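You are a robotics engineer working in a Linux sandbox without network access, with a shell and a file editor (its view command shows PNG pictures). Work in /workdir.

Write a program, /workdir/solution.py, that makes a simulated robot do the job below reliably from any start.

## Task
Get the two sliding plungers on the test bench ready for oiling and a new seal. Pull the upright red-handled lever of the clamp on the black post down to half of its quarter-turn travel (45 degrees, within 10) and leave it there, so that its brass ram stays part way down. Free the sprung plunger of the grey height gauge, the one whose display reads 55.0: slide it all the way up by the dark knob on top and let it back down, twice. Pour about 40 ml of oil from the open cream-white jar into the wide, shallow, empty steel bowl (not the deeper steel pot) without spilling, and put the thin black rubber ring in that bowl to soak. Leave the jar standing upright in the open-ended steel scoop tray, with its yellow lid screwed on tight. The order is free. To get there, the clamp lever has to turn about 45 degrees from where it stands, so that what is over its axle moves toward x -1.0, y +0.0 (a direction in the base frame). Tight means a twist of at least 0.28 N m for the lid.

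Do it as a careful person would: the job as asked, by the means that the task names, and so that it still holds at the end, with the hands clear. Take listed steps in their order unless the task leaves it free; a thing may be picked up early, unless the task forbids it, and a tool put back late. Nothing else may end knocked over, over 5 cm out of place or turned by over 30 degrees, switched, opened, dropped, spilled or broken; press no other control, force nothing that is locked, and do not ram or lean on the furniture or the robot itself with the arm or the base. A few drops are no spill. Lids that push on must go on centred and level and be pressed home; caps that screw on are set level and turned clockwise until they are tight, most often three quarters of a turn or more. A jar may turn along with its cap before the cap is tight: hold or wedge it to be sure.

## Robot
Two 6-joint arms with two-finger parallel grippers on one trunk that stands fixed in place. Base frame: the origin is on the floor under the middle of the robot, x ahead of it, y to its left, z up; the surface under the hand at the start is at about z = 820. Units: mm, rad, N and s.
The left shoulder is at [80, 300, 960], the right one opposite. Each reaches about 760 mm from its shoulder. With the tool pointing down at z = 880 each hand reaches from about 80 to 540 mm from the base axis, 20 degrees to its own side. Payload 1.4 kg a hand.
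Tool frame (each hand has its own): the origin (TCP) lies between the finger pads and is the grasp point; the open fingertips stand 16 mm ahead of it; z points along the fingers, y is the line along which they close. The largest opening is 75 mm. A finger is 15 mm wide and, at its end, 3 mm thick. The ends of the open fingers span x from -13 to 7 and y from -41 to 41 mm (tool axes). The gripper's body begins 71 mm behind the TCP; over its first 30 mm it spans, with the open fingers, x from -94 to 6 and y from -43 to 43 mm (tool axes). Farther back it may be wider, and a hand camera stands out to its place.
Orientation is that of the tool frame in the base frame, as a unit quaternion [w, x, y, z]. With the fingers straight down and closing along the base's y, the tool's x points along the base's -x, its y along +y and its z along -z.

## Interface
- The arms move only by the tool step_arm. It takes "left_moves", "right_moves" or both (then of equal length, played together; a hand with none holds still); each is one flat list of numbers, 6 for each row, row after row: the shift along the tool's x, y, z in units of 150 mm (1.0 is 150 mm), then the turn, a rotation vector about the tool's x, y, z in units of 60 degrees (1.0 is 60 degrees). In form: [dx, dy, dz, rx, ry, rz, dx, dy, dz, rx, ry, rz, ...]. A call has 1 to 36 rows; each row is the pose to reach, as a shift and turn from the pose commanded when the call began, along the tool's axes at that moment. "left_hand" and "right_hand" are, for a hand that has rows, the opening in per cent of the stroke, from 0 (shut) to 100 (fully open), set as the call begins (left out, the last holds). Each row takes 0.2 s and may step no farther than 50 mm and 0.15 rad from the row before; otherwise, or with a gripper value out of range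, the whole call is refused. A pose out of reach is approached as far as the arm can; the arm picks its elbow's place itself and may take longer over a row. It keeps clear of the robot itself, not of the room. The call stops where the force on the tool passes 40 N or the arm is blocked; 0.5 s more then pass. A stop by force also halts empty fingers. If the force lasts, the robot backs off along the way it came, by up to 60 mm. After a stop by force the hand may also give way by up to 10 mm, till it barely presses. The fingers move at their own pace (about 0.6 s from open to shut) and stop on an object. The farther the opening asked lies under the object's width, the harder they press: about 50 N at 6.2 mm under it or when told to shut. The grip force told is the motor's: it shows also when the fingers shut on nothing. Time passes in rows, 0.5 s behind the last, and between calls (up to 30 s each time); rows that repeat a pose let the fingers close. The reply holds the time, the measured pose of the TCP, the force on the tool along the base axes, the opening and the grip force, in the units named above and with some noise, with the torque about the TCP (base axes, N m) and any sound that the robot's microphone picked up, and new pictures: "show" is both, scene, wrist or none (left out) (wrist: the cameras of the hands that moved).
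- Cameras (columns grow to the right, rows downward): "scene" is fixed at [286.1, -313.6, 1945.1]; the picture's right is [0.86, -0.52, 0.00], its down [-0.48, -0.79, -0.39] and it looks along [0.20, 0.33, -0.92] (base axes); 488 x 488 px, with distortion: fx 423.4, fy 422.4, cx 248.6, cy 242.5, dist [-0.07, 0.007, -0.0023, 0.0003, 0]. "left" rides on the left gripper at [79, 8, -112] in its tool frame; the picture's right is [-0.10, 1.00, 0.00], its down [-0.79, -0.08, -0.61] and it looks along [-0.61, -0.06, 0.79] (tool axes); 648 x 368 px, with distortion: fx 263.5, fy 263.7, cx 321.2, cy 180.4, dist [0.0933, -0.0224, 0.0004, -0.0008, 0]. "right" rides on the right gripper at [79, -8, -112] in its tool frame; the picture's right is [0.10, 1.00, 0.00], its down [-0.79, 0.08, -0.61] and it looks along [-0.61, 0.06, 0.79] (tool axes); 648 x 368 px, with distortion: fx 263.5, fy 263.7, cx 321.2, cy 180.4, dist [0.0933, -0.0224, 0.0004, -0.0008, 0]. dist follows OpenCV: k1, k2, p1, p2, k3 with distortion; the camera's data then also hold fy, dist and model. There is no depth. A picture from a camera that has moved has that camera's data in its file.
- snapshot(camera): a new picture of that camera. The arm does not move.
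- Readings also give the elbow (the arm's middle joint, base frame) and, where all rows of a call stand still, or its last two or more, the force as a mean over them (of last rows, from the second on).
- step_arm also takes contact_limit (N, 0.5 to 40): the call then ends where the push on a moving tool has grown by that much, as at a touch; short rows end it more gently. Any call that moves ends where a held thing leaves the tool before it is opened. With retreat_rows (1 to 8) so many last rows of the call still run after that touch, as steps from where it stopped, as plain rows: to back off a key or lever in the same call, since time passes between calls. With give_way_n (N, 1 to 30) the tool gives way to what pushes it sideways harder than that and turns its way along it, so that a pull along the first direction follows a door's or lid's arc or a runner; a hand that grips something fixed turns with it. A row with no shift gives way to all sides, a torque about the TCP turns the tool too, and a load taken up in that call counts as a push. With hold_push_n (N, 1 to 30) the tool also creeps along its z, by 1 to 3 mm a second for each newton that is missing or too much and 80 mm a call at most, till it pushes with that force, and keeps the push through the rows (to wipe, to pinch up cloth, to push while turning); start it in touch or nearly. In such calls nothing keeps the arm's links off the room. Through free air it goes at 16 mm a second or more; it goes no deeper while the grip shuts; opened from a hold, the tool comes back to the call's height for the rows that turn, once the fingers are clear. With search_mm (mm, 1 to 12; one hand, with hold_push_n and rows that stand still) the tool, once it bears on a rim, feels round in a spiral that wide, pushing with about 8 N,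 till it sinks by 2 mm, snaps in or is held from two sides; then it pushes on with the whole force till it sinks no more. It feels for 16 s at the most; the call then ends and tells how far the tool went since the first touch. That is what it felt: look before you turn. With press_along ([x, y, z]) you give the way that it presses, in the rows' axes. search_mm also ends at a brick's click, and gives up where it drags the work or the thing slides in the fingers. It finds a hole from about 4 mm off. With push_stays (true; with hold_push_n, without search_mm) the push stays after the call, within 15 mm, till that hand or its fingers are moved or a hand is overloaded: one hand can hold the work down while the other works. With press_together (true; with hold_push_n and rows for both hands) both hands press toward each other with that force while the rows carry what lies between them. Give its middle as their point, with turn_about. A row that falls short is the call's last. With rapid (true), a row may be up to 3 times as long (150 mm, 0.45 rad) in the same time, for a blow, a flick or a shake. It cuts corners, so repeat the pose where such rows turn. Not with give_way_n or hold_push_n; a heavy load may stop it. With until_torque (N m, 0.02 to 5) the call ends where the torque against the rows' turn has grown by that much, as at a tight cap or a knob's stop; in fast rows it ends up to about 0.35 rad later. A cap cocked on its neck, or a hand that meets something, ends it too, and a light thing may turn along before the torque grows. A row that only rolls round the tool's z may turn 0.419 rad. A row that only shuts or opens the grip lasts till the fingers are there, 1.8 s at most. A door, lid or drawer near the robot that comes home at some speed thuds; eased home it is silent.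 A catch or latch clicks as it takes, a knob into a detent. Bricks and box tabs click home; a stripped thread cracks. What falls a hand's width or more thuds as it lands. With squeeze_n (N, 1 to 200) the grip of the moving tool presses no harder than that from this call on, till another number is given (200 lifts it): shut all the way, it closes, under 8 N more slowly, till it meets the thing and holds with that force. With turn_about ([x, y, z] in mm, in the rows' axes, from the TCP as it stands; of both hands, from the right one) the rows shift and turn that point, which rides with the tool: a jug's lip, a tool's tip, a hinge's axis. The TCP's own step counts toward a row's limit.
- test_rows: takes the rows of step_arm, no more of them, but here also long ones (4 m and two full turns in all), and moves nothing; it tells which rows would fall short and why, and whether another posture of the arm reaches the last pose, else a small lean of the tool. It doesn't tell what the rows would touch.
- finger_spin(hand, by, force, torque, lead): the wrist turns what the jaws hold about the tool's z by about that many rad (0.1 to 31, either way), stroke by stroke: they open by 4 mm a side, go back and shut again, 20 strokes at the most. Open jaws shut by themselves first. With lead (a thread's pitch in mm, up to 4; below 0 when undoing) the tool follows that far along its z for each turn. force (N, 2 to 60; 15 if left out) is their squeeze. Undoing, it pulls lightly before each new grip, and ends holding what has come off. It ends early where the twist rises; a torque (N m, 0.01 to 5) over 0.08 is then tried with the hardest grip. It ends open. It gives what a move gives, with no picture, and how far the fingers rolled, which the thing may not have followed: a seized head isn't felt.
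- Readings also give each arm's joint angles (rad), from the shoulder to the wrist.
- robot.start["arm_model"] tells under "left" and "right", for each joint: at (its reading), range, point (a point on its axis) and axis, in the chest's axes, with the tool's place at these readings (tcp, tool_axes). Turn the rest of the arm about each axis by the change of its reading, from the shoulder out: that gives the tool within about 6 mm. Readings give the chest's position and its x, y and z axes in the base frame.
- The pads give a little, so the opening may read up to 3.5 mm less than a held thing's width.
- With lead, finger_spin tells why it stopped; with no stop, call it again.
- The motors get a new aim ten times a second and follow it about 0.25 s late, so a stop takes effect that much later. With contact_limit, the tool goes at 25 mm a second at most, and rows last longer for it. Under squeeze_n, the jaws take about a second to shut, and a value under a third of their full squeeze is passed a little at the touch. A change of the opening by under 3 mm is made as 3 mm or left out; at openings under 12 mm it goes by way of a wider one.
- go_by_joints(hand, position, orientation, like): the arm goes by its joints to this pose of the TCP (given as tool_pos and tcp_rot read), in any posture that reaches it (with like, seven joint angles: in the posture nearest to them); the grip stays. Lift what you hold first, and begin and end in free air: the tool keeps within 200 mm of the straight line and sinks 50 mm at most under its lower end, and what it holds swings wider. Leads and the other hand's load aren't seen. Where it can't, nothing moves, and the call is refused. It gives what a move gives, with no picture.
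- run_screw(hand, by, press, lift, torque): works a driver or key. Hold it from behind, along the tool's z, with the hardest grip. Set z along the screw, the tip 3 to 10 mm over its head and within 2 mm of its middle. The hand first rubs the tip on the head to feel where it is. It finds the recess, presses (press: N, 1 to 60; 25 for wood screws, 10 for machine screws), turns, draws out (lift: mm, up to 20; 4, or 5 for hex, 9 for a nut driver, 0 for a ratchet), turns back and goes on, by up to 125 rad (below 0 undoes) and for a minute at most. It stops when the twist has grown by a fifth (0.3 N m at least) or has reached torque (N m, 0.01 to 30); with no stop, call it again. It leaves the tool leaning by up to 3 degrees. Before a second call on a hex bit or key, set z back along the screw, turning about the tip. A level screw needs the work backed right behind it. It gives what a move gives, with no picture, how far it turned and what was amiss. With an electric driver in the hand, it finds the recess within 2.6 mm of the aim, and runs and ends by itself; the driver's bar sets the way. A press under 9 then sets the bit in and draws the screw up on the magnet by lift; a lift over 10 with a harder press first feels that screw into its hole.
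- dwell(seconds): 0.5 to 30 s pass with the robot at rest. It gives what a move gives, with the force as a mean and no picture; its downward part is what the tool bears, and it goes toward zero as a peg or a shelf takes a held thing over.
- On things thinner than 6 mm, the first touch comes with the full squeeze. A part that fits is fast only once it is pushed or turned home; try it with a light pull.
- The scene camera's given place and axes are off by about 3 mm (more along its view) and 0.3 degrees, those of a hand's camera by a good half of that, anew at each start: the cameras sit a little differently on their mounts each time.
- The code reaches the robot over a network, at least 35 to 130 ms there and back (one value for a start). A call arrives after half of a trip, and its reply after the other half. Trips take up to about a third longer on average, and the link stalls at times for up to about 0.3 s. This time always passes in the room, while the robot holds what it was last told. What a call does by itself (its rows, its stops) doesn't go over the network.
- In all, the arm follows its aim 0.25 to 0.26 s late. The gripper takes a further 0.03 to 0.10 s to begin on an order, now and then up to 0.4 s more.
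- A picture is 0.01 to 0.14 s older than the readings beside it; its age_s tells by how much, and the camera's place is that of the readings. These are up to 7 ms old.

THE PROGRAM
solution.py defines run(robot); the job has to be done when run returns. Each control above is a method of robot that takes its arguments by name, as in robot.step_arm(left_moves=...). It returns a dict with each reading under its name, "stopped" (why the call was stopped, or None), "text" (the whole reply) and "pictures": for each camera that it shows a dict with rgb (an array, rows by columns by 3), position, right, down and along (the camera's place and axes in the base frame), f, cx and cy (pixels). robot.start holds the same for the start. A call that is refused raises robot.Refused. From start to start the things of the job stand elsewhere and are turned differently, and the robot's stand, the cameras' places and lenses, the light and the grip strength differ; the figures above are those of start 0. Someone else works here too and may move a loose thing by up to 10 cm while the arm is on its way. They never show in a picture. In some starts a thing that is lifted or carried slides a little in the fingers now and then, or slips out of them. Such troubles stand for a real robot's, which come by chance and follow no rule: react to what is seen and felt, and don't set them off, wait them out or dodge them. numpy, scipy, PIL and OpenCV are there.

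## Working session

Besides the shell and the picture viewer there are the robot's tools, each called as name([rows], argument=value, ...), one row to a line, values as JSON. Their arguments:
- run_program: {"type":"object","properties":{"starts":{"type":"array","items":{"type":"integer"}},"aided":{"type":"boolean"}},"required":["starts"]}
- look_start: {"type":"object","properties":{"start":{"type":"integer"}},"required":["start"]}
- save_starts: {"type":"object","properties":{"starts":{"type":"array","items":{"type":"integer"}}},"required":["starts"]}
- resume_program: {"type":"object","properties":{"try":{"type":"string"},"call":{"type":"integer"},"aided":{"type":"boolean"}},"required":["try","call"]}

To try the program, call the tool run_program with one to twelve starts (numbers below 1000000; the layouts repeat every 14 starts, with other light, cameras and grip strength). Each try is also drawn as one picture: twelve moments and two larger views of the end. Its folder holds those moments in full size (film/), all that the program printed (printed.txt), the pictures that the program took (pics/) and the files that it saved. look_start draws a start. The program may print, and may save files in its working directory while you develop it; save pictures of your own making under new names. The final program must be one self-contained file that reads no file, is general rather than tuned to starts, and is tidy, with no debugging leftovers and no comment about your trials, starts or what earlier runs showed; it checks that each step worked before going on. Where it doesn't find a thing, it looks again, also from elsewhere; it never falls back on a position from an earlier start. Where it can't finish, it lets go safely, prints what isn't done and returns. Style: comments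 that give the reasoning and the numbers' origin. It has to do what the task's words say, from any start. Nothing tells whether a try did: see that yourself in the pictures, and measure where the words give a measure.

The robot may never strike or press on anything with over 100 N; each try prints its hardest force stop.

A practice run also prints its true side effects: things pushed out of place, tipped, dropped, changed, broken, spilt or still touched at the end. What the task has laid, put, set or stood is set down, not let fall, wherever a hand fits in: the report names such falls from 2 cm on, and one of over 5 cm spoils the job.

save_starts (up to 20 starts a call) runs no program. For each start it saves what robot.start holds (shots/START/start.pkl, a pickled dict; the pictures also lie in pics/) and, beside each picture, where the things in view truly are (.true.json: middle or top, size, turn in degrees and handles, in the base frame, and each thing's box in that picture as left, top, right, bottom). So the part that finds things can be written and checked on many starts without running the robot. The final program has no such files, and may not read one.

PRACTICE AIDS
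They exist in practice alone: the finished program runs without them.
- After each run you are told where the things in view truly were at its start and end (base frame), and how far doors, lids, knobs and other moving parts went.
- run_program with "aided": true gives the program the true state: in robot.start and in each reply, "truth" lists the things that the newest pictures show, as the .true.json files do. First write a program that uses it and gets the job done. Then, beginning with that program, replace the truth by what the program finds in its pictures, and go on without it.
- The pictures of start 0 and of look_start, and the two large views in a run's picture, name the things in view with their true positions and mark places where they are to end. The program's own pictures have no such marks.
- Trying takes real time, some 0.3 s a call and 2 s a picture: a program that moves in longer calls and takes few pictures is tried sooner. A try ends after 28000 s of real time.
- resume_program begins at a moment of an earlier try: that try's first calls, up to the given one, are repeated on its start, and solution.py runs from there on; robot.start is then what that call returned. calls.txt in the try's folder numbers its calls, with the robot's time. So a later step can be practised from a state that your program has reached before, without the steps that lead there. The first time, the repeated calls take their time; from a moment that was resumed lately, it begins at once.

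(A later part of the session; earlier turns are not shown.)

```bash
cd /workdir/dev; cat edges.py models.py find.py survey.py
```

```text
# -------------------------------------------------------------- finding edges

def tint(rgb, name):
    """One number for each pixel, little affected by exposure and colour cast."""
    r, g, b = np.moveaxis(rgb.astype(np.float32), -1, 0)
    if name == "yellow":
        return (np.minimum(r, 1.3 * g) - b) / (r + b + 30) * 2
    if name == "red":
        return (r - np.maximum(g, b)) / (r + 30) * 2
    return np.log((r + g + b) / 3 + 15)


def arc(view, centre, axis, radius, height, part="all", n=60):
    """Points, tangents and outward directions of a circle on a round thing: all of it,
    or the part that is near to or far from the camera."""
    middle = centre + height * axis
    points = circle(middle, radius, axis, n)
    outward = (points - middle) / radius
    facing = ((view.o - points) * outward).sum(1)
    keep = {"all": np.ones(n, bool), "near": facing > 0, "far": facing < 0}[part]
    return points[keep], np.cross(axis, outward[keep]), outward[keep]


def flanks(view, centre, axis, radius, low, high, n=12):
    """The same for the two straight sides of a cylinder's outline."""
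    toward = view.o - centre - ((view.o - centre) @ axis) * axis
    cos = min(1.0, radius / norm(toward))
    sides = [cos * unit(toward) + s * np.sqrt(1 - cos ** 2) * unit(np.cross(axis, toward)) for s in (-1, 1)]
    n = n if cos < 0.8 else 0       # from right above, no sides show
    outward = np.repeat(sides, n, axis=0)
    along = np.tile(np.linspace(low, high, n), 2)[:, None] * axis
    return centre + radius * outward + along, np.tile(axis, (2 * n, 1)), outward


def segment(a, b, outward, n=16):
    """The same for a straight edge, short of its corners."""
    points = a + np.linspace(0.06, 0.94, n)[:, None] * (b - a)
    return points, np.tile(unit(b - a), (n, 1)), np.tile(outward, (n, 1))


def find_edges(view, curve, name, kind, reach):
    """Look across a curve for an edge: a "fall" or "rise" outward, a "step" either way,
    or a "bright" or "dark" line. For the points in sight, returns them, their pixels'
    normals, how far off the edge lies and how clear it is (0 to 1). Distances are in
    pixels, or in units of 0.7 mm where the camera is so near that a pixel is finer."""
    points, tangents, outward = curve
    if len(points) == 0:
        return points, np.zeros((0, 2)), np.zeros(0), np.zeros(0)
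    uv = view.pixels(points)
    along = unit(view.pixels(points + 0.2 * tangents) - uv + 1e-9)
    normal = along[:, ::-1] * [1, -1]
    normal *= np.where(((view.pixels(points + 0.2 * outward) - uv) * normal).sum(1) < 0, -1, 1)[:, None]
    zoom = max(1.0, 0.7 * view.K[0, 0] / norm(points.mean(0) - view.o))
    steps = np.arange(-2 * reach - 5, 2 * reach + 6) / 2
    strip = uv[:, None] + zoom * steps[:, None] * normal[:, None]
    samples = [view.sample(strip + zoom * d * along[:, None]) for d in (-1, 0, 1)]
    v = np.mean([tint(rgb, name) for rgb, _ in samples], axis=0)
    seen = samples[1][1][:, len(steps) // 2 - 5:len(steps) // 2 + 6].all(1)
    rise = v[:, 6:-2] - v[:, 2:-6]
    ridge = v[:, 4:-4] - (v[:, :-8] + v[:, 8:]) / 2
    answer = {"rise": rise, "fall": -rise, "step": np.abs(rise), "bright": ridge, "dark": -ridge}[kind]
    answer, steps = answer * samples[1][1][:, 4:-4], steps[4:-4]
    soft = np.maximum(answer, 0) / (np.abs(answer) + 0.1)
    best = (soft * np.exp(-0.25 * (steps / reach) ** 2))[:, 1:-1].argmax(1) + 1
    rows = np.arange(len(best))
    for _ in range(3):      # from the weighted choice, climb to the edge's own peak
        best = np.clip(best + np.array([answer[rows, best + d] for d in (-1, 0, 1)]).argmax(0) - 1,
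                       1, len(steps) - 2)
    a, b, c = (answer[rows, best + d] for d in (-1, 0, 1))
    shift = steps[best] + 0.5 * np.clip((c - a) / np.maximum(2 * (2 * b - a - c), 1e-6), -1, 1)
    clear = np.clip((b - 0.02) / 0.1, 0, 1)
    return points[seen], normal[seen] / zoom, shift[seen], clear[seen]


def fit(views, edges, centre, axes, freedom, reaches=(6, 4, 2, 2)):
    """Move a thing's model until its edges lie on those in the pictures. `freedom` is how
    far it may be off: along the base's three axes (mm) and about them (degrees). Returns
    its place, its axes, the share of its edges in sight that were found, and their number."""
    scale = np.r_[freedom[:3], np.radians(freedom[3:])]
    x, start, start_axes = np.zeros(6), centre, axes
    for reach in reaches:
        J, shift, clear = [], [], []
        for view in views:
            for curve, name, kind in edges(view, centre, axes):
                points, normal, d, c = find_edges(view, curve, name, kind, reach)
                if len(points):
                    uv = view.pixels(points)
                    G = np.stack([((view.pixels(points + 0.1 * e) - uv) * normal).sum(1) / 0.1
                                  for e in np.eye(3)], 1)
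                    J.append(np.hstack([G, np.cross(points - centre, G)]) * scale)
                    shift.append(d)
                    clear.append(c)
        if not J:
            return centre, axes, 0.0, 0
        J, shift, clear = np.vstack(J), np.concatenate(shift), np.concatenate(clear)
        step = np.zeros(6)
        for width in (reach / 2, reach / 3, reach / 4, reach / 4):
            w = clear / (1 + ((shift - J @ step) / width) ** 2) ** 2
            step = np.linalg.solve(J.T @ (J * w[:, None]) + np.eye(6), J.T @ (w * shift) - x)
        x += step
        centre, axes = start + (x * scale)[:3], turn((x * scale)[3:]) @ start_axes
    return centre, axes, float((clear * (np.abs(shift - J @ step) < 1.0)).mean()), len(shift)

# --------------------------------------------------------- the things' shapes
# All sizes are in mm, measured in the hand cameras' pictures; heights count from the foot.

JAR_R, JAR_H = 34.0, 88.0
NECK_R, MOUTH_R, NECK_LOW = 25.9, 23.4, 68.2      # outside, inside, and where the inside widens
COLLAR_R, COLLAR_H = 28.6, 71.0                    # the yellow ring under the neck
LID_R, LID_H = 29.0, 14.5
BOWL_R, BOWL_H = 60.0, 54.0
RING_R, RING_H = 13.9, 3.5


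def jar_edges(view, foot, axes):
    up = axes[:, 2]
    sight = view.o - foot - JAR_H * up
    edges = [(flanks(view, foot, up, JAR_R, 10, 46), "grey", "step")]
    if norm(sight) > 1.1 * view.K[0, 0]:    # from afar the rim and the collar are mere lines
        return edges + [(arc(view, foot, up, (NECK_R + MOUTH_R) / 2, JAR_H), "grey", "bright"),
                        (arc(view, foot, up, COLLAR_R - 1, COLLAR_H + 0.7, "near"), "yellow", "bright")]
    edges += [(arc(view, foot, up, COLLAR_R, COLLAR_H, "near"), "yellow", "fall"),
              (arc(view, foot, up, NECK_R, COLLAR_H + 1.9, "near"), "yellow", "rise"),
              (flanks(view, foot, up, NECK_R, 75, 87, 4), "grey", "step")]
    if unit(sight) @ up > 0.2:
        edges += [(arc(view, foot, up, NECK_R, JAR_H, "far"), "grey", "step"),
                  (arc(view, foot, up, MOUTH_R, JAR_H, "near"), "grey", "rise")]
    if unit(sight) @ up > 0.62:
        edges += [(arc(view, foot, up, MOUTH_R, NECK_LOW, "far"), "grey", "rise")]
    return edges


def lid_edges(view, foot, axes):
    up = axes[:, 2]
    return [(arc(view, foot, up, LID_R - 0.5, LID_H, "far"), "yellow", "fall"),
            (arc(view, foot, up, LID_R - 0.5, LID_H, "near"), "grey", "fall"),
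            (arc(view, foot, up, LID_R, 0, "near"), "yellow", "fall")]


def bowl_edges(view, foot, axes):
    up = axes[:, 2]
    return [(arc(view, foot, up, BOWL_R, BOWL_H), "grey", "step"),
            (arc(view, foot, up, 54, 0, "near"), "grey", "rise")]


def ring_edges(view, foot, axes):
    return [(arc(view, foot, axes[:, 2], RING_R, RING_H / 2, n=36), "grey", "dark")]


# The tray's floor, from one corner of its open end round to the other, about the place
# where the jar is to stand; and the height of its walls at these corners.
TRAY = np.array([[-92, -91, 0], [62, -37, 0], [50, 55, 0], [-97, 59, 0]], float)
TRAY_WALLS = vec(20, 68, 68, 20)


def tray_edges(view, foot, axes):
    low = foot + TRAY @ axes.T + UP
    high = low + TRAY_WALLS[:, None] * UP
    return [(segment(c[k], c[k + 1], unit(np.cross(low[k + 1] - low[k], UP))), "grey", "step")
            for c in (low, high) for k in range(3)]

# ------------------------------------------------------------- finding things

BENCH_BOX = (180, 620, -480, 480)       # x and y ranges in which a hand can take anything
# Level circles by which a round thing is first spotted: radius, height, the distance from
# there to either side of its edge, the tint, and the kind of edge.
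CIRCLES = {"ring": [(RING_R, RING_H / 2, 4.0, "grey", "dark")],
           "lid": [(LID_R, LID_H / 2, 9.0, "yellow", "fall")],
           "bowl": [(BOWL_R - 0.5, BOWL_H, 3.0, "grey", "step")],
           "jar": [((NECK_R + MOUTH_R) / 2, JAR_H, 3.5, "grey", "bright"),
                   (COLLAR_R - 1, COLLAR_H + 1, 4.5, "yellow", "bright")]}


def plan_view(view, grid, name):
    """A tint of the picture as it would look from above on a level grid, and where it is seen."""
    rgb, seen = view.sample(view.pixels(grid))
    if view.arm:    # a hand's camera is no use far off or at a grazing angle
        away = np.linalg.norm(grid - view.o, axis=2)
        seen &= (away < 480) & (view.o[2] - grid[..., 2] > 0.3 * away)
    return tint(rgb, name), seen


def circle_scores(views, circles, box, step=1.25):
    """For each place in the box, how well these circles show round it."""
    total, count = 0, 0
    for radius, height, width, name, kind in circles:
        pad = int((radius + width) / step) + 2
        rows, columns = (int((box[k + 1] - box[k]) / step) for k in (0, 2))
        grid = plan_grid(-pad, rows + pad, -pad, columns + pad, 0) * step + [box[0], box[2], BENCH + height]
        spokes = circle(np.zeros(3), 1 / step, n=24)[:, :2]

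        def at(image, offset):
            i, j = np.round(offset).astype(int) + pad
            return image[i:i + rows, j:j + columns]

        for view in views:
            image, seen = plan_view(view, grid, name)
            for spoke in spokes:
                inner, line, outer = (at(image, (radius + d) * spoke) for d in (-width, 0, width))
                answer = (np.minimum(inner, outer) - line if kind == "dark" else
                          line - np.maximum(inner, outer) if kind == "bright" else
                          (inner - outer) / 3 if kind == "fall" else np.abs(inner - outer))
                weight = at(seen, (radius - width) * spoke) & at(seen, (radius + width) * spoke)
                total = total + weight * np.clip(answer, -0.05, 0.25)
                count = count + weight.astype(np.float32)
    # Half a blank view is added, so that a glimpse of a few spokes can't score well.
    return total / (count + 12 * len(circles)) / 0.25, grid[pad:-pad, pad:-pad] * [1, 1, 0] + BENCH * UP


def peaks(scores, apart, n=3):
    """The indices of the n best places that lie some cells apart."""
    scores, found = scores.copy(), []
    for _ in range(n):
        i, j = np.unravel_index(scores.argmax(), scores.shape)
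        found.append((i, j))
        scores[max(0, i - apart):i + apart, max(0, j - apart):j + apart] = -9
    return found


def tray_guesses(views, box, step=3.0):
    """Likely places and axes of the tray: from every side its three walls are dark and
    the floor between them is not."""
    pad = 50
    grid = plan_grid(box[0] - pad * step, box[1] + pad * step, box[2] - pad * step, box[3] + pad * step,
                     BENCH + 8, step)
    images, seen = np.array([plan_view(view, grid, "grey") for view in views]).transpose(1, 0, 2, 3)
    mean = (images * seen).sum(0) / np.maximum(seen.sum(0), 1)
    dark = np.clip(np.percentile(mean[seen.any(0)], 60) - mean, 0, 1.0) * seen.any(0)
    scores = []
    for angle in range(0, 360, 5):
        corners = TRAY @ yaw(angle).T
        wall, floor, outside = np.zeros((3, 2 * pad + 1, 2 * pad + 1), np.float32)
        for image, size, thickness in ((wall, 1.0, 2), (floor, 0.45, 6), (outside, 1.6, 3)):
            pixels = np.round(16 * (corners[:, 1::-1] * size / step + pad)).astype(np.int32)
            cv2.polylines(image, [pixels], False, 1.0, thickness, shift=4)
        kernel = wall / wall.sum() - 0.6 * floor / floor.sum() - 0.4 * outside / outside.sum()
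        scores.append(cv2.filter2D(dark.astype(np.float32), -1, kernel)[pad:-pad, pad:-pad])
    best, angle = np.max(scores, axis=0), 5 * np.argmax(scores, axis=0)
    return [(at_height(grid[i + pad, j + pad], 0), yaw(angle[i, j]), best[i, j]) for i, j in peaks(best, 10)]

# Postures for the first look round, for the left hand (mirrored for the right): x, y, height
# over the bench, heading, pitch and roll. They stay over the loose things and short of the
# fixtures, and bend the wrist in many ways so that each joint's error shows by itself.
SURVEY = [(300, 370, 165, 10, 85, 0), (340, 290, 160, 25, 75, 70), (330, 190, 160, -15, 88, -55),
          (390, 120, 150, -40, 65, 0), (350, 80, 160, -25, 80, 45), (400, 210, 175, -50, 70, -45),
          (440, 300, 170, -20, 72, 20), (290, 250, 190, -10, 60, -15)]
PARK = (250, 420, 200, 30, 65, 0)       # out of the way and out of the scene camera's sight line


def posture(arm, spec):
    x, y, h, head, pitch, roll = spec
    return at_height((x, arm.out * y), h), aim(arm.out * head, pitch, arm.out * roll)


def look_round(robot, arms):
    views = []
    for arm in arms:
        arm.line(*posture(arm, (360, 300, 150, 0, 80, 0)), step=30)
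    for arm in arms:
        for spec in SURVEY + [PARK]:
            arm.play(arm.sweep(arm.solve(*posture(arm, spec))))
            if spec is not PARK:
                views.append(arm.look())
    views.append(View(robot.snapshot(camera="scene")["pictures"]["scene"]))
    return views
```

```bash
cd /workdir/dev; cat spy.py ehelp.py devlib.py show.py
```

```text
import pickle as _pk, time as _tm
class Spy:
    def __init__(s,r): s.r=r; s.start=r.start; s.Refused=r.Refused; s.log=[]; s.tag=''; s.truth=r.start.get('truth'); s.n=0
    def __getattr__(s,n):
        f=getattr(s.r,n)
        def g(**kw):
            r=f(**kw); s.n+=1
            if r.get('truth'): s.truth=r['truth']
            s.log.append((n,kw,r,s.tag)); s.last=r; return r
        return g
    def thing(s,name):
        return next((t for t in s.truth if t['name']==name and 'centre' in t),None)
_f=open('out.txt','w')
def P(*a): print(*a,file=_f,flush=True)
def st(a): return f"{a.side} p={a.p.round(1)} z={a.R[:,2].round(3)} F={a.force} T={a.torque} open={a.opening} gf={a.squeeze}"
_views=[]
_vi=View.__init__
def _init(self,*a,**k):
    _vi(self,*a,**k); _views.append(self); self.tag=_spy[0].tag if _spy else ''; self.call=_spy[0].n if _spy else 0
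    if self.arm: self.lean=self.arm.lean.copy(); self.opening=self.arm.opening
    self.truth=_spy[0].truth if _spy else None
View.__init__=_init
_spy=[]
def dump(robot):
    arms={a.side:{k:x for k,x in a.__dict__.items() if k!='robot'} for a in _arms}
    V=[dict(v.__dict__,arm=v.arm.side if v.arm else None) for v in _views]
    L=[(n,kw,{k:x for k,x in r.items() if k!='pictures'},t) for n,kw,r,t in robot.log]
    _pk.dump(dict(arms=arms,views=V,calls=L,truth0=robot.start.get('truth'),plays=_plays,start={k:x for k,x in robot.start.items() if k!='pictures'}),open('log.pkl','wb'))
def spied(main):
    def run(robot):
        np.set_printoptions(precision=2,suppress=True,linewidth=150)
        r=Spy(robot); _spy.append(r)
        try: main(r)
        finally: dump(r)
    return run
def resumed(robot,run):
    import glob
    d=_pk.load(open(sorted(glob.glob(f'/workdir/runs/{run}*'))[-1]+'/log.pkl','rb')); A=[]
    for k in ('left','right'):
        a=Arm.__new__(Arm); a.__dict__.update(d['arms'][k]); a.robot=robot; a.read(robot.start); a.rest(); A.append(a); _arms.append(a)
    return A[0],A[1],{t['name']:t for t in d['truth0'] if 'centre' in t}
_plays=[]
_pl=Arm.play
def _play(self,qs,opening=None,**o):
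    qs=list(qs); e=dict(side=self.side,q0=self.q.copy(),lean0=self.lean.copy(),qs=np.array(qs),opening=opening,o=o,call=_spy[0].n,tag=_spy[0].tag)
    r=_pl(self,qs,opening,**o); e.update(sent=self.sent.copy(),short=self.short.copy(),q1=self.q.copy(),lean1=self.lean.copy(),F=self.force,T=self.torque,stopped=r['stopped'],open=self.opening); _plays.append(e); return r
Arm.play=_play
_arms=[]
_ai=Arm.__init__
def _ainit(self,*a): _ai(self,*a); _arms.append(self)
Arm.__init__=_ainit
FLAT=vec(8,8,.01,.01,.01,.01); FREE=vec(8,8,3,.01,.01,.01); HELD=vec(5,5,5,4,4,.01); I3=np.eye(3)
def go(a,p,Rr):
    q=a.solve(p,Rr)
    if q is None: P('NO REACH',p); raise Trouble('reach')
    a.play(a.sweep(q))
def look(a,tag): _spy[0].tag=tag; return a.look()
def tr(name):
    t=_spy[0].thing(name); return t and {k:v for k,v in t.items() if k not in('name','size')}
def see(a,target,head,pitch,off,dist,tag,roll=0):
    Rr=aim(head,pitch,roll); d=level(head)*np.sin(np.radians(off))-UP*np.cos(np.radians(off)); p=target-d*dist-Rr@a.eye
    if a.solve(p,Rr) is None: P('no',tag); return
    go(a,p,Rr); return look(a,tag)
import pickle,sys,os,time
from core import *
np.set_printoptions(precision=2,suppress=True,linewidth=170)
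class FakeRobot:
    def __init__(s,start): s.start=start
def arms_of(s):
    r=FakeRobot(pickle.load(open(f'/workdir/shots/{s}/start.pkl','rb'))); return Arm(r,'left'),Arm(r,'right')
def save(name,rgb,sc=1):
    if sc!=1: rgb=cv2.resize(rgb,None,fx=sc,fy=sc,interpolation=cv2.INTER_CUBIC)
    cv2.imwrite('/workdir/v/'+name+'.png',rgb[...,::-1] if rgb.ndim==3 else rgb)
def tile(ims,cols):
    h=max(i.shape[0] for i in ims); w=max(i.shape[1] for i in ims); rows=(len(ims)+cols-1)//cols
    M=np.zeros((rows*h,cols*w,3),np.uint8)
    for k,i in enumerate(ims): M[k//cols*h:k//cols*h+i.shape[0],k%cols*w:k%cols*w+i.shape[1]]=i if i.ndim==3 else i[...,None]
    return M
import glob
def load(run):
    if not os.path.isdir(run): run=sorted(glob.glob(f'/workdir/runs/{run}*'))[-1]
    d=pickle.load(open(run+'/log.pkl','rb')); arms={}
    for k,x in d['arms'].items(): a=Arm.__new__(Arm); a.__dict__.update(x); arms[k]=a
    V=[]
    for x in d['views']: v=View.__new__(View); v.__dict__.update(x); v.arm=arms.get(x['arm']); V.append(v)
    d['V']=V; d['A']=arms; return d
def truth(T,name): return next((t for t in T if t['name']==name and 'centre' in t),None)
def draw(v,curves,box=None,sc=4,gamma=1):
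    if box is None:
        uv=v.pixels(np.vstack(curves)); lo=np.maximum(uv.min(0)-15,0).astype(int); hi=(uv.max(0)+15).astype(int); box=(*lo,*hi)
    im=v.rgb[box[1]:box[3],box[0]:box[2]]; im=(255*(im/255.)**gamma).astype(np.uint8)
    im=cv2.resize(im,None,fx=sc,fy=sc,interpolation=cv2.INTER_CUBIC)
    cols=[(255,0,0),(0,255,0),(0,128,255),(255,0,255),(0,255,255)]
    for k,c in enumerate(curves):
        for u in (v.pixels(c)-box[:2]+.5)*sc-.5: cv2.circle(im,(int(round(u[0])),int(round(u[1]))),1,cols[k%5],-1)
    return im
def side_view(v,c,w,h0,h1,sc=5,gamma=0.7,n=None):
    d=unit((c-v.o)*[1,1,0]) if n is None else n; r=np.cross(d,UP); a,b=np.meshgrid(np.arange(-w,w,1/sc),np.arange(h1,h0,-1/sc))
    G=at_height(c,0)+a[...,None]*r+b[...,None]*UP
    im=cv2.remap(v.rgb,v.pixels(G).astype(np.float32),None,cv2.INTER_CUBIC); im=(255*(im/255.)**gamma).astype(np.uint8)
    for k in range(-w//10*10,w,10): im[::4,int((k+w)*sc)]=(255,0,0) if k==0 else (0,255,0)
    for k in range(h0//10*10+10,h1,10):
        im[int((h1-k)*sc),::4]=(0,255,0); cv2.putText(im,str(k),(0,int((h1-k)*sc)),0,.4,(255,255,0))
    return im
exec(open('/workdir/dev/edges.py').read())
def shape_fit(views,edges,x0,sig,reaches=(4,3,2,2,2)):
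    x=np.array(x0,float); sig=np.array(sig,float)
    for reach in reaches:
        J,S,C=[],[],[]
        for v in views:
            E=edges(v,x); D=[edges(v,x+np.eye(len(x))[k]*1e-4) for k in range(len(x))]
            for g,(cur,name,kind) in enumerate(E):
                if any(len(d[g][0][0])!=len(cur[0]) for d in D): continue
                p,n,s,c=find_edges(v,cur,name,kind,reach)
                if not len(p): continue
                idx=[np.flatnonzero((cur[0]==q).all(1))[0] for q in p]; uv=v.pixels(p)
                J.append(np.stack([((v.pixels(d[g][0][0][idx])-uv)*n).sum(1)*1e4 for d in D],1)*sig); S.append(s); C.append(c)
        J,S,C=np.vstack(J),np.concatenate(S),np.concatenate(C); st=np.zeros(len(x))
        for wd in (reach/2,reach/3,reach/4,reach/4):
            w=C/(1+((S-J@st)/wd)**2)**2; st=np.linalg.solve(J.T@(J*w[:,None])+np.eye(len(x)),J.T@(w*S))
        x+=st*sig
    return x,float((C*(np.abs(S)<1)).mean())
def plot(x,ys,lo=None,hi=None,w=560,h=300,title='',xt=5,cols=None):
    im=np.full((h,w,3),255,np.uint8); ys=[np.asarray(y,float) for y in ys]
    lo=min(np.nanmin(y) for y in ys) if lo is None else lo; hi=max(np.nanmax(y) for y in ys) if hi is None else hi
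    X=lambda a:(np.asarray(a)-x[0])/(x[-1]-x[0])*(w-1); Y=lambda a:(h-15)*(1-(a-lo)/(hi-lo+1e-9))
    for t in np.arange(np.ceil(x[0]/xt)*xt,x[-1],xt): cv2.line(im,(int(X(t)),0),(int(X(t)),h),(220,220,220)); cv2.putText(im,'%g'%t,(int(X(t))-6,h-3),0,.35,(0,0,0))
    C=cols or [(255,0,0),(0,160,0),(0,0,255),(255,0,255),(0,180,180),(200,150,0),(0,0,0),(128,128,128)]
    for k,y in enumerate(ys):
        ok=np.isfinite(y); cv2.polylines(im,[(np.c_[X(x),np.clip(Y(np.nan_to_num(y)),-50,h+50)][ok]*16).astype(np.int32)],False,C[k%len(C)],1,cv2.LINE_AA,4)
    cv2.putText(im,f'{title} [{lo:.3g},{hi:.3g}]',(3,12),0,.45,(0,0,0)); cv2.rectangle(im,(0,0),(w-1,h-1),(0,0,0)); return im
SURV=[f'022_start{s}' for s in (28,29,30,31,32,33,34,36,37,38,40,41)]+['006']
def survey(run):
    d=load(run); T={}
    for v in [None]+d['V']:
        for t in (d['truth0'] if v is None else v.truth or []):
            T.setdefault(t['name']+('' if 'centre' in t else ' goal'),t)
    return d,T
exec(open('/workdir/dev/models.py').read())
exec(open('/workdir/dev/find.py').read())
NAMES=dict(ring='rubber o-ring',lid='lid',bowl='weighing bowl',jar='assembly oil jar')
from devlib import *
# show.py run pattern [cols] [side]
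import re
d=load(sys.argv[1]); ims=[]
for i,v in enumerate(d['V']):
    if re.search(sys.argv[2],v.tag+'/'+(v.arm.side if v.arm else 'scene')):
        im=np.ascontiguousarray(v.rgb[::-1,::-1][90:,104:-104] if v.arm else v.rgb); cv2.putText(im,f'{i} {v.tag}',(3,14),0,.5,(0,255,0)); ims.append(im)
save('a',tile(ims,int(sys.argv[3]) if len(sys.argv)>3 else 4))
```

```bash
cd /workdir/dev; for f in e5.py e10.py e12.py e13.py t16.py t22.py; do echo "### $f"; cat $f; done
```

```text
### e5.py
FLAT=vec(8,8,.01,.01,.01,.01)
@spied
def run(robot):
    L,R,T=resumed(robot,'006'); C=lambda n:at_height(T[n]['centre'],0)
    def go(a,p,Rr):
        q=a.solve(p,Rr)
        if q is None: P('NO REACH',p); raise Trouble('reach')
        a.play(a.sweep(q))
    def look(a,tag): robot.tag=tag; return a.look()
    def jt():
        t=robot.thing('assembly oil jar'); return t
    jar=C('assembly oil jar')+[3,2,0]
    go(L,vec(330,200,1000),aim(-20,70))
    Rr=aim(L.facing(jar),55)
    for back in (130,70):
        p=jar+42*UP-back*Rr[:,2]; L.line(p,Rr); L.settle(p,Rr); v=look(L,'pre')
        j,_,sh,n=fit([v],jar_edges,jar,np.eye(3),vec(8,8,3,.01,.01,.01)); P('jar',j,sh,n,L.p-p); jar=j
    g=jar+42*UP; L.line(g-20*Rr[:,2],Rr,step=12); L.line(g,Rr,step=6); P(st(L),L.p-g); look(L,'around')
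    L.grip(0); P(st(L)); v=look(L,'held'); P(jt())
    L.line(L.p+UP*30,step=8,smooth=True); P(st(L)); v=look(L,'lifted'); P(jt())
    j,ax,sh,n=fit([v],jar_edges,L.p-42*UP,np.eye(3),vec(5,5,5,4,4,.01)); P('in hand',j-L.p,ax[:,2],sh,n)
    W=vec(310,0,BENCH); R2=aim(L.facing(W),55)
    L.line(W+72*UP,R2,step=20,smooth=True); P(st(L))
    L.line(W+50*UP,R2,step=8); r=L.line(W+34*UP,R2,step=2,contact_limit=5); P(r['stopped'],st(L))
    L.grip(75); L.line(L.p-90*R2[:,2],step=12); v=look(L,'set'); P(jt())
    jar,_,sh,n=fit([v],jar_edges,W,np.eye(3),FLAT); P('jar',jar,sh,n)
    # look in
    for off in (15,25,35):
        hd=L.facing(jar); Rr=aim(hd,88); d=level(hd)*np.sin(np.radians(off))-UP*np.cos(np.radians(off))
        p=jar+88*UP-d*175-Rr@L.eye
        if L.solve(p,Rr) is None: P('no',off); continue
        L.line(p,Rr); look(L,f'in{off}')
    go(L,*posture(L,PARK))
    # right top grasp
    go(R,vec(330,-200,1000),aim(20,70))
    Rr=aim(R.facing(jar),90)
    for back in (110,70):
        p=jar+42*UP-back*Rr[:,2]; R.line(p,Rr); R.settle(p,Rr); v=look(R,'pre')
        j,_,sh,n=fit([v],jar_edges,jar,np.eye(3),vec(8,8,3,.01,.01,.01)); P('jar',j,sh,n,R.p-p); jar=j
    g=jar+42*UP; R.line(g-20*Rr[:,2],Rr,step=12); R.line(g,Rr,step=6); P(st(R),R.p-g)
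    R.grip(0); P(st(R)); look(R,'held')
    R.line(R.p+UP*80,step=12,smooth=True); P(st(R)); v=look(R,'lifted'); P(jt())
    j,ax,sh,n=fit([v],jar_edges,R.p-42*UP,np.eye(3),vec(5,5,5,4,4,.01)); P('in hand',R.R.T@(j-R.p),R.R.T@ax[:,2],sh,n)
    lip=R.R.T@(j+JAR_H*ax[:,2]-R.p)+[24.5,0,0]
    bowl=C('weighing bowl')+[4,2,0]; hd=R.facing(bowl); spot=bowl-10*level(hd)
    def pose(tilt):
        Rr=aim(hd,90-tilt); H=max(110,66+88*np.cos(np.radians(tilt))+9.5*np.sin(np.radians(tilt))) if tilt<60 else 118
        return spot+H*UP-Rr@lip,Rr
    R.line(*pose(25),step=15,smooth=True)
    # left watches
    Rw=aim(L.facing(bowl),55); go(L,vec(330,200,1000),aim(-20,70)); go(L,bowl-level(L.facing(bowl))*170+170*UP,Rw)
    for tilt in range(35,81,5):
        R.line(*pose(tilt),step=3,hold=8); look(R,f'tilt{tilt}'); look(L,f'tilt{tilt}'); P(tilt,90-np.degrees(np.arcsin(-R.R[2,2])),jt(),robot.last.get('text','')[-200:])
    R.line(*pose(25),step=10,smooth=True); look(L,'after')
    P(robot.truth)
### e10.py
@spied
def run(robot):
    L,R,T=resumed(robot,'006'); C=lambda n:at_height(T[n]['centre'],0)
    snd=lambda r:[l for l in r['text'].split('\n') if 'sound' in l or 'hear' in l]
    # ring
    ring=C('rubber o-ring')+[2,-2,0]; bowl=C('weighing bowl')
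    go(R,vec(330,-200,1000),aim(20,70))
    Rr=aim(R.facing(ring),90)
    for h in (110,55):
        p=ring+h*UP+RING_R*Rr[:,1]; R.line(p,Rr,opening=75 if h>60 else 60); v=look(R,'ring'); ring,_,sh,n=fit([v],ring_edges,ring,I3,FLAT); P('ring',ring,sh,n,R.p-p)
    g=ring+RING_R*Rr[:,1]
    R.line(g+30*UP,Rr,step=8,opening=22); P(R.p-g); look(R,'ring'); R.line(g+10*UP,Rr,step=5,touching=True); P(R.p-g,st(R)); look(R,'down')
    R.grip(0); P(st(R),tr('rubber o-ring')); look(R,'grip')
    R.line(g+100*UP,Rr,step=10); v=look(R,'up'); P(st(R),tr('rubber o-ring'))
    c,ax,sh,n=fit([v],ring_edges,R.p-16*UP-RING_R*Rr[:,1],I3,vec(4,4,4,10,10,.01)); P('in hand',R.R.T@(c-R.p),R.R.T@ax[:,2],sh,n)
    hd=R.facing(bowl); R2=aim(hd,80); tip=bowl-8*level(hd)+8*R2[:,1]
    R.line(tip+90*UP-16*R2[:,2],R2,step=15); look(R,'over')
    R.line(tip+25*UP-16*R2[:,2],R2,step=10); P(R.p+16*R.R[:,2]-tip); R.line(tip+3*UP-16*R2[:,2],R2,step=5,touching=True); P(R.p+16*R.R[:,2]-tip,st(R)); look(R,'in')
    R.grip(18); look(R,'open'); R.line(tip+100*UP-16*R2[:,2],R2,step=10); R.grip(75); look(R,'out'); P(tr('rubber o-ring'),tr('weighing bowl'))
    go(R,*posture(R,PARK))
    # knob
    k=vec(*T['gauge lifting knob']['handles'][0]); Rr=aim(L.facing(k),15)
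    go(L,vec(400,250,1060),aim(-15,30))
    for back in (140,70,35):
        L.line(k-back*Rr[:,2],Rr,opening=60); look(L,'knob'); P(back,L.p-k+back*Rr[:,2])
    L.line(k,Rr,step=8); P(st(L),L.p-k); look(L,'knob'); L.grip(0); P(st(L)); look(L,'kgrip')
    for rep in range(2):
        for dz in ((20,40,50,60,70) if rep==0 else (60,)):
            r=L.line(k+dz*UP,Rr,step=6,touching=True,hold=1); look(L,f'k{dz}'); P(dz,L.p-k,L.force,snd(r),tr('gauge lifting knob'))
        for dz in ((20,0,-8) if rep==0 else (-4,)):
            r=L.line(k+dz*UP,Rr,step=6,touching=True,hold=1); look(L,f'k{dz}'); P(dz,L.p-k,L.force,snd(r),tr('gauge lifting knob'))
    L.line(k,Rr,touching=True); L.grip(60); L.line(k-120*Rr[:,2],Rr,step=15); look(L,'kdone'); P(tr('gauge lifting knob'))
    go(L,vec(400,250,1060),aim(-15,30)); go(L,*posture(L,PARK))
    # lever
    h=vec(*T['clamp lever']['handles'][0]); ax=h-105*UP; Rr=aim(0,15)
    go(R,vec(400,-250,1080),aim(5,25))
    for back in (140,70,35):
        R.line(h-back*Rr[:,2],Rr,opening=60); look(R,'lever'); P(back,R.p-h+back*Rr[:,2])
    R.line(h,Rr,step=8); P(st(R),R.p-h); look(R,'lever'); R.grip(0,squeeze_n=15,rows=6); P(st(R)); look(R,'lgrip')
    pose=lambda a:(ax+turn([0,-np.radians(a),0])@(105*UP),aim(0,15-a/3))
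    for a0 in (0,15,30):
        qs=R.follow([pose(a) for a in np.linspace(a0,a0+15,6)[1:]]); r=R.play(qs,touching=True); look(R,f'l{a0+15}'); P(a0+15,R.p-pose(a0+15)[0],R.force,R.opening,snd(r),tr('clamp lever'))
    R.grip(60); look(R,'lopen'); P(tr('clamp lever')); R.line(R.p-100*level(0),step=15); look(R,'ldone'); P(tr('clamp lever'))
    robot.dwell(seconds=5); look(R,'ldone'); P(tr('clamp lever'))
### e12.py
@spied
def run(robot):
    L,R,T=resumed(robot,'006'); C=lambda n:at_height(T[n]['centre'],0); JAR='assembly oil jar'
    snd=lambda r:[l for l in r['text'].split('\n') if 'sound' in l or 'hear' in l]
    def rel():
        t,j=tr('lid'),tr(JAR)
        return (t and (t['centre'],t['yaw'],t['tilt']), j and (j['centre'],j['yaw'],j['tilt']), t and j and (t['yaw']-j['yaw'])%360)
    jar=C(JAR)+[3,2,0]
    go(L,vec(330,200,1000),aim(-20,70))
    W=vec(305,35,BENCH); R2=aim(L.facing(W),55)
    while True:
        Rr=aim(L.facing(jar),55)
        for back in (130,70):
            p=jar+42*UP-back*Rr[:,2]; L.line(p,Rr); e=L.p-p; v=look(L,'pre')
            j,_,sh,n=fit([v],jar_edges,jar,I3,FREE); jar=j
        g=jar+42*UP; L.line(g-35*Rr[:,2],Rr,step=12); L.line(g,Rr,step=9); L.grip(0); P(st(L))
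        p=L.p+UP*35; r=L.line(p,step=8,smooth=True)
        if not r['stopped']: r=L.line(W+65*UP,R2,step=20,smooth=True)
        if not r['stopped']: break
        P('SLIP',r['text']); look(L,'slip'); P(rel()); L.grip(75); L.line(L.p-60*L.R[:,2],step=10); look(L,'slip'); P(rel()); jar=at_height(tr(JAR)['centre'],0)+[3,2,0]
    L.line(W+55*UP,R2,step=8); L.line(W+34*UP,R2,step=4,touching=True)
    L.grip(75); L.line(L.p-90*R2[:,2],step=12); v=look(L,'set')
    jar,_,sh,n=fit([v],jar_edges,W,I3,FLAT); P('jar',jar,sh,n)
    L.line(L.p+40*UP)
    lid=C('lid')+[3,1,0]; Rr=aim(L.facing(lid),90,0)
    for h in (115,60):
        p=lid+h*UP; L.line(p,Rr); v=look(L,'lid'); lid,_,sh,n=fit([v],lid_edges,lid,I3,FLAT); P('lid',lid,sh,n,L.p-p)
    L.line(lid+35*UP,Rr,step=8); L.line(lid+19*UP,Rr,step=6); P(st(L)); L.grip(0); P(st(L)); v=look(L,'lidheld')
    c,ax,sh,n=fit([v],lid_edges,lid,I3,FLAT); inh=L.R.T@(c-L.p); P('lid on bench',inh,L.R.T@UP,sh,n)
    L.line(lid+135*UP,aim(L.facing(lid),80),step=12); v=look(L,'lidup')
    c,ax,sh,n=fit([v],lid_edges,L.p+L.R@inh,I3,vec(3,3,.3,3,3,.01)); inh=L.R.T@(c-L.p); P('lid in hand',inh,L.R.T@ax[:,2],sh,n)
    hd=L.facing(jar); Rr=aim(hd,90,-100); side=level(hd+90); rng=np.random.default_rng(2)
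    def seejar(jar):
        v=look(L,'over'); c=L.p+L.R@inh
        m=v.without(np.vstack([circle(c-UP,LID_R+2),circle(c+16*UP,LID_R+2)]))
        j,_,sh,n=fit([m],jar_edges,jar,I3,FLAT); P('  jar',j,round(sh,2),n); return j
    u=level(hd)
    def pose(o,h,tilt):
        Rt=aim(hd,90-tilt,-100); return jar+o+h*UP-Rt@inh,Rt
    errs=[(0,2.5),(0,-2.5),(0,3.5),(-2.5,0),(2,2),(-2,-2),(2,-2),(-2,2),(0,0),(0,0),(0,0)]
    for trial,er in enumerate(errs):
        L.line(*pose(7*side,114,0),step=8); jar=seejar(jar); o=er[0]*u+er[1]*side
        L.line(*pose(o-7*u,108,13),step=6); L.line(*pose(o-7*u,100,13),step=4)
        keys=np.array([(-7,100,13),(-7,90.5,13),(3,89.5,13),(4.5,85,7),(5,80,0),(5,73,0)])
        path=[np.array([np.interp(t,range(len(keys)),keys[:,k]) for k in range(3)]) for t in np.arange(.25,len(keys)-.99,.25)]
        qs=L.follow([pose(o+d*u,h,t) for d,h,t in path])
        if trial<8:
            L.play(qs[:12],touching=True); e=L.p+L.R@inh-jar; look(L,'tap'); P('HOOK',er,vec(e@u,e@side,e[2]),L.force,rel())
            L.line(*pose(o,110,10),step=5,touching=True); continue
        L.play(qs,touching=True)
        e=L.p+L.R@inh-jar; look(L,'tap'); P('TAP',er,vec(e@u,e@side,e[2]),L.force,rel())
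        if e[2]<82: break
        L.line(*pose(0*u,118,0),step=5,touching=True)
    else: return
    c=L.p+L.R@inh
    def twist(c,a0,a1,force,n=None):
        n=n or max(2,int(abs(a1-a0)/6.5)+1)
        qs=L.follow([(c-Rr@yaw(a)@inh,Rr@yaw(a)) for a in np.linspace(a0,a1,n+1)[1:]])
        r=L.play(qs+qs[-1:]*2,touching=True,push=-force*UP); look(L,'turn'); P(a1,force,r['stopped'],L.p+L.R@inh-c,L.force,L.torque,snd(r),rel()); return r
    c=at_height(c,78)
    twist(c,0,0,11)
    twist(c,0,100,11)
    twist(c,100,100,0)
    L.line(L.p+25*UP,step=6,smooth=True); look(L,'lift'); P(st(L),rel())
    L.line(L.p+60*UP,aim(hd,76,0),step=10,smooth=True)
    M=at_height((300,160),235); hl=L.facing(M); hr=R.facing(M)
    up=unit(UP-np.tan(np.radians(18))*level(hl)+np.tan(np.radians(10))*level(hr))
    Rr=turn(unit(np.cross(UP,up))*np.arccos(up[2]))@aim(hl,90); c=M-18*up
    L.line(c-Rr@yaw(-95)@inh,Rr@yaw(-95),step=15,smooth=True); look(L,'lift'); P(st(L),rel())
    up=-L.R[:,2]; foot=L.p+L.R@inh-76*up; g=foot+27*up; z=unit(level(R.facing(g))-(level(R.facing(g))@up)*up); Rs=np.c_[-up,np.cross(z,-up),z]
    go(R,vec(260,-250,1020),aim(30,40))
    go(R,g-130*z,Rs); ax=-Rs[:,[2,1,0]]
    for back in (100,60):
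        R.line(g-back*z,Rs,step=12); v=look(R,'side'); j,ax,sh,n=fit([v],jar_edges,foot,ax,vec(5,5,5,2,2,.01)); P('side',j-foot,ax[:,2]-up,sh,n,R.p-g+back*z); foot=j; g=foot+27*ax[:,2]
    R.line(g-30*z,Rs,step=8); R.line(g,Rs,step=6); P(st(R),R.p-g); look(R,'side'); r=R.grip(0); L.read(r); P(st(R)); P(st(L)); look(R,'side')
    robot.snapshot(camera='scene')
    c=L.true_pose(L.goal)[0]+L.R@inh; a=-95
    for k in range(36):
        t=L.torque@up; da=(25 if a<0 else 12) if abs(t)<.22 else 2
        r=twist(c,a,a+da,0); a+=da; R.read(r); P('      R',R.force,'tL %.2f tR %.2f'%(L.torque@up,R.torque@up), np.degrees(rotvec(Rr.T@L.R)[2]).round(1))
        if abs(L.torque@up)>1.8 or a>100: break
    twist(c,a,a-6,0)
    R.grip(75); R.line(R.p-110*Rs[:,2],step=12); look(R,'side'); look(L,'end'); P(rel())
### e13.py
@spied
def run(robot):
    L,R=Arm(robot,'left'),Arm(robot,'right')
    views=look_round(robot,[L,R])
    P(calibrate(views,[L,R]))
    for a,specs in ((L,[(400,290,280,-25,22,0),(400,100,280,-10,22,0)]),(R,[(400,360,300,-20,22,0),(400,130,300,10,22,0)])):
        for s in specs:
            go(a,*posture(a,s)); look(a,'fixture')
        go(a,*posture(a,PARK))
### t16.py
from devlib import *
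def retained(tilt,r=31.5,floor=3,sh=54,head=0):
    h=np.arange(floor,88,.25)+.125; rr=np.interp(h,[sh,68.2],[r,23.4])
    # offset of the oil's edge from the axis, toward the lip
    t=np.radians(tilt); s=23.4-((88-h)*np.cos(t)+head)/np.sin(t); c=np.clip(s/rr,-1,1)
    return (rr**2*(np.arccos(c)-c*np.sqrt(1-c*c))).sum()*.25/1000
for r in (31,31.5,32):
  for head in (0,1.5):
    V0=np.pi*r*r*37.5/1000
    print(r,head,'V0 %.0f'%V0,[(t,round(V0-retained(t,r,head=head),1)) for t in (58,60,62,65,70,75,80.5)])
### t22.py
from devlib import *
for run in SURV:
    d,T=survey(run); V=d['V'][:17]; t0=time.time()
    for sel,lab in ((V,'all'),(V[16:],'scene')):
        s=f'{run[-7:]} {lab:5s}'
        for n in NAMES:
            sc,G=circle_scores(sel,CIRCLES[n],BENCH_BOX); pk=peaks(sc,16); c=vec(*T[NAMES[n]]['centre'])
            s+=f' | {n} {norm((G[pk[0]]-c)[:2]):5.1f} {sc[pk[0]]:.2f} {sc[pk[1]]:.2f}'
        g=tray_guesses(sel,BENCH_BOX); c=vec(*T['steel scoop tray goal']['top']); y=T['steel scoop tray']['yaw']-12.5
        s+=f' | tray {norm((g[0][0]-c)[:2]):5.1f} {(heading(g[0][1][:,0])-y+180)%360-180:.0f} {g[0][2]:.2f} {g[1][2]:.2f}'
        print(s,'%.0fs'%(time.time()-t0),flush=True)
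```

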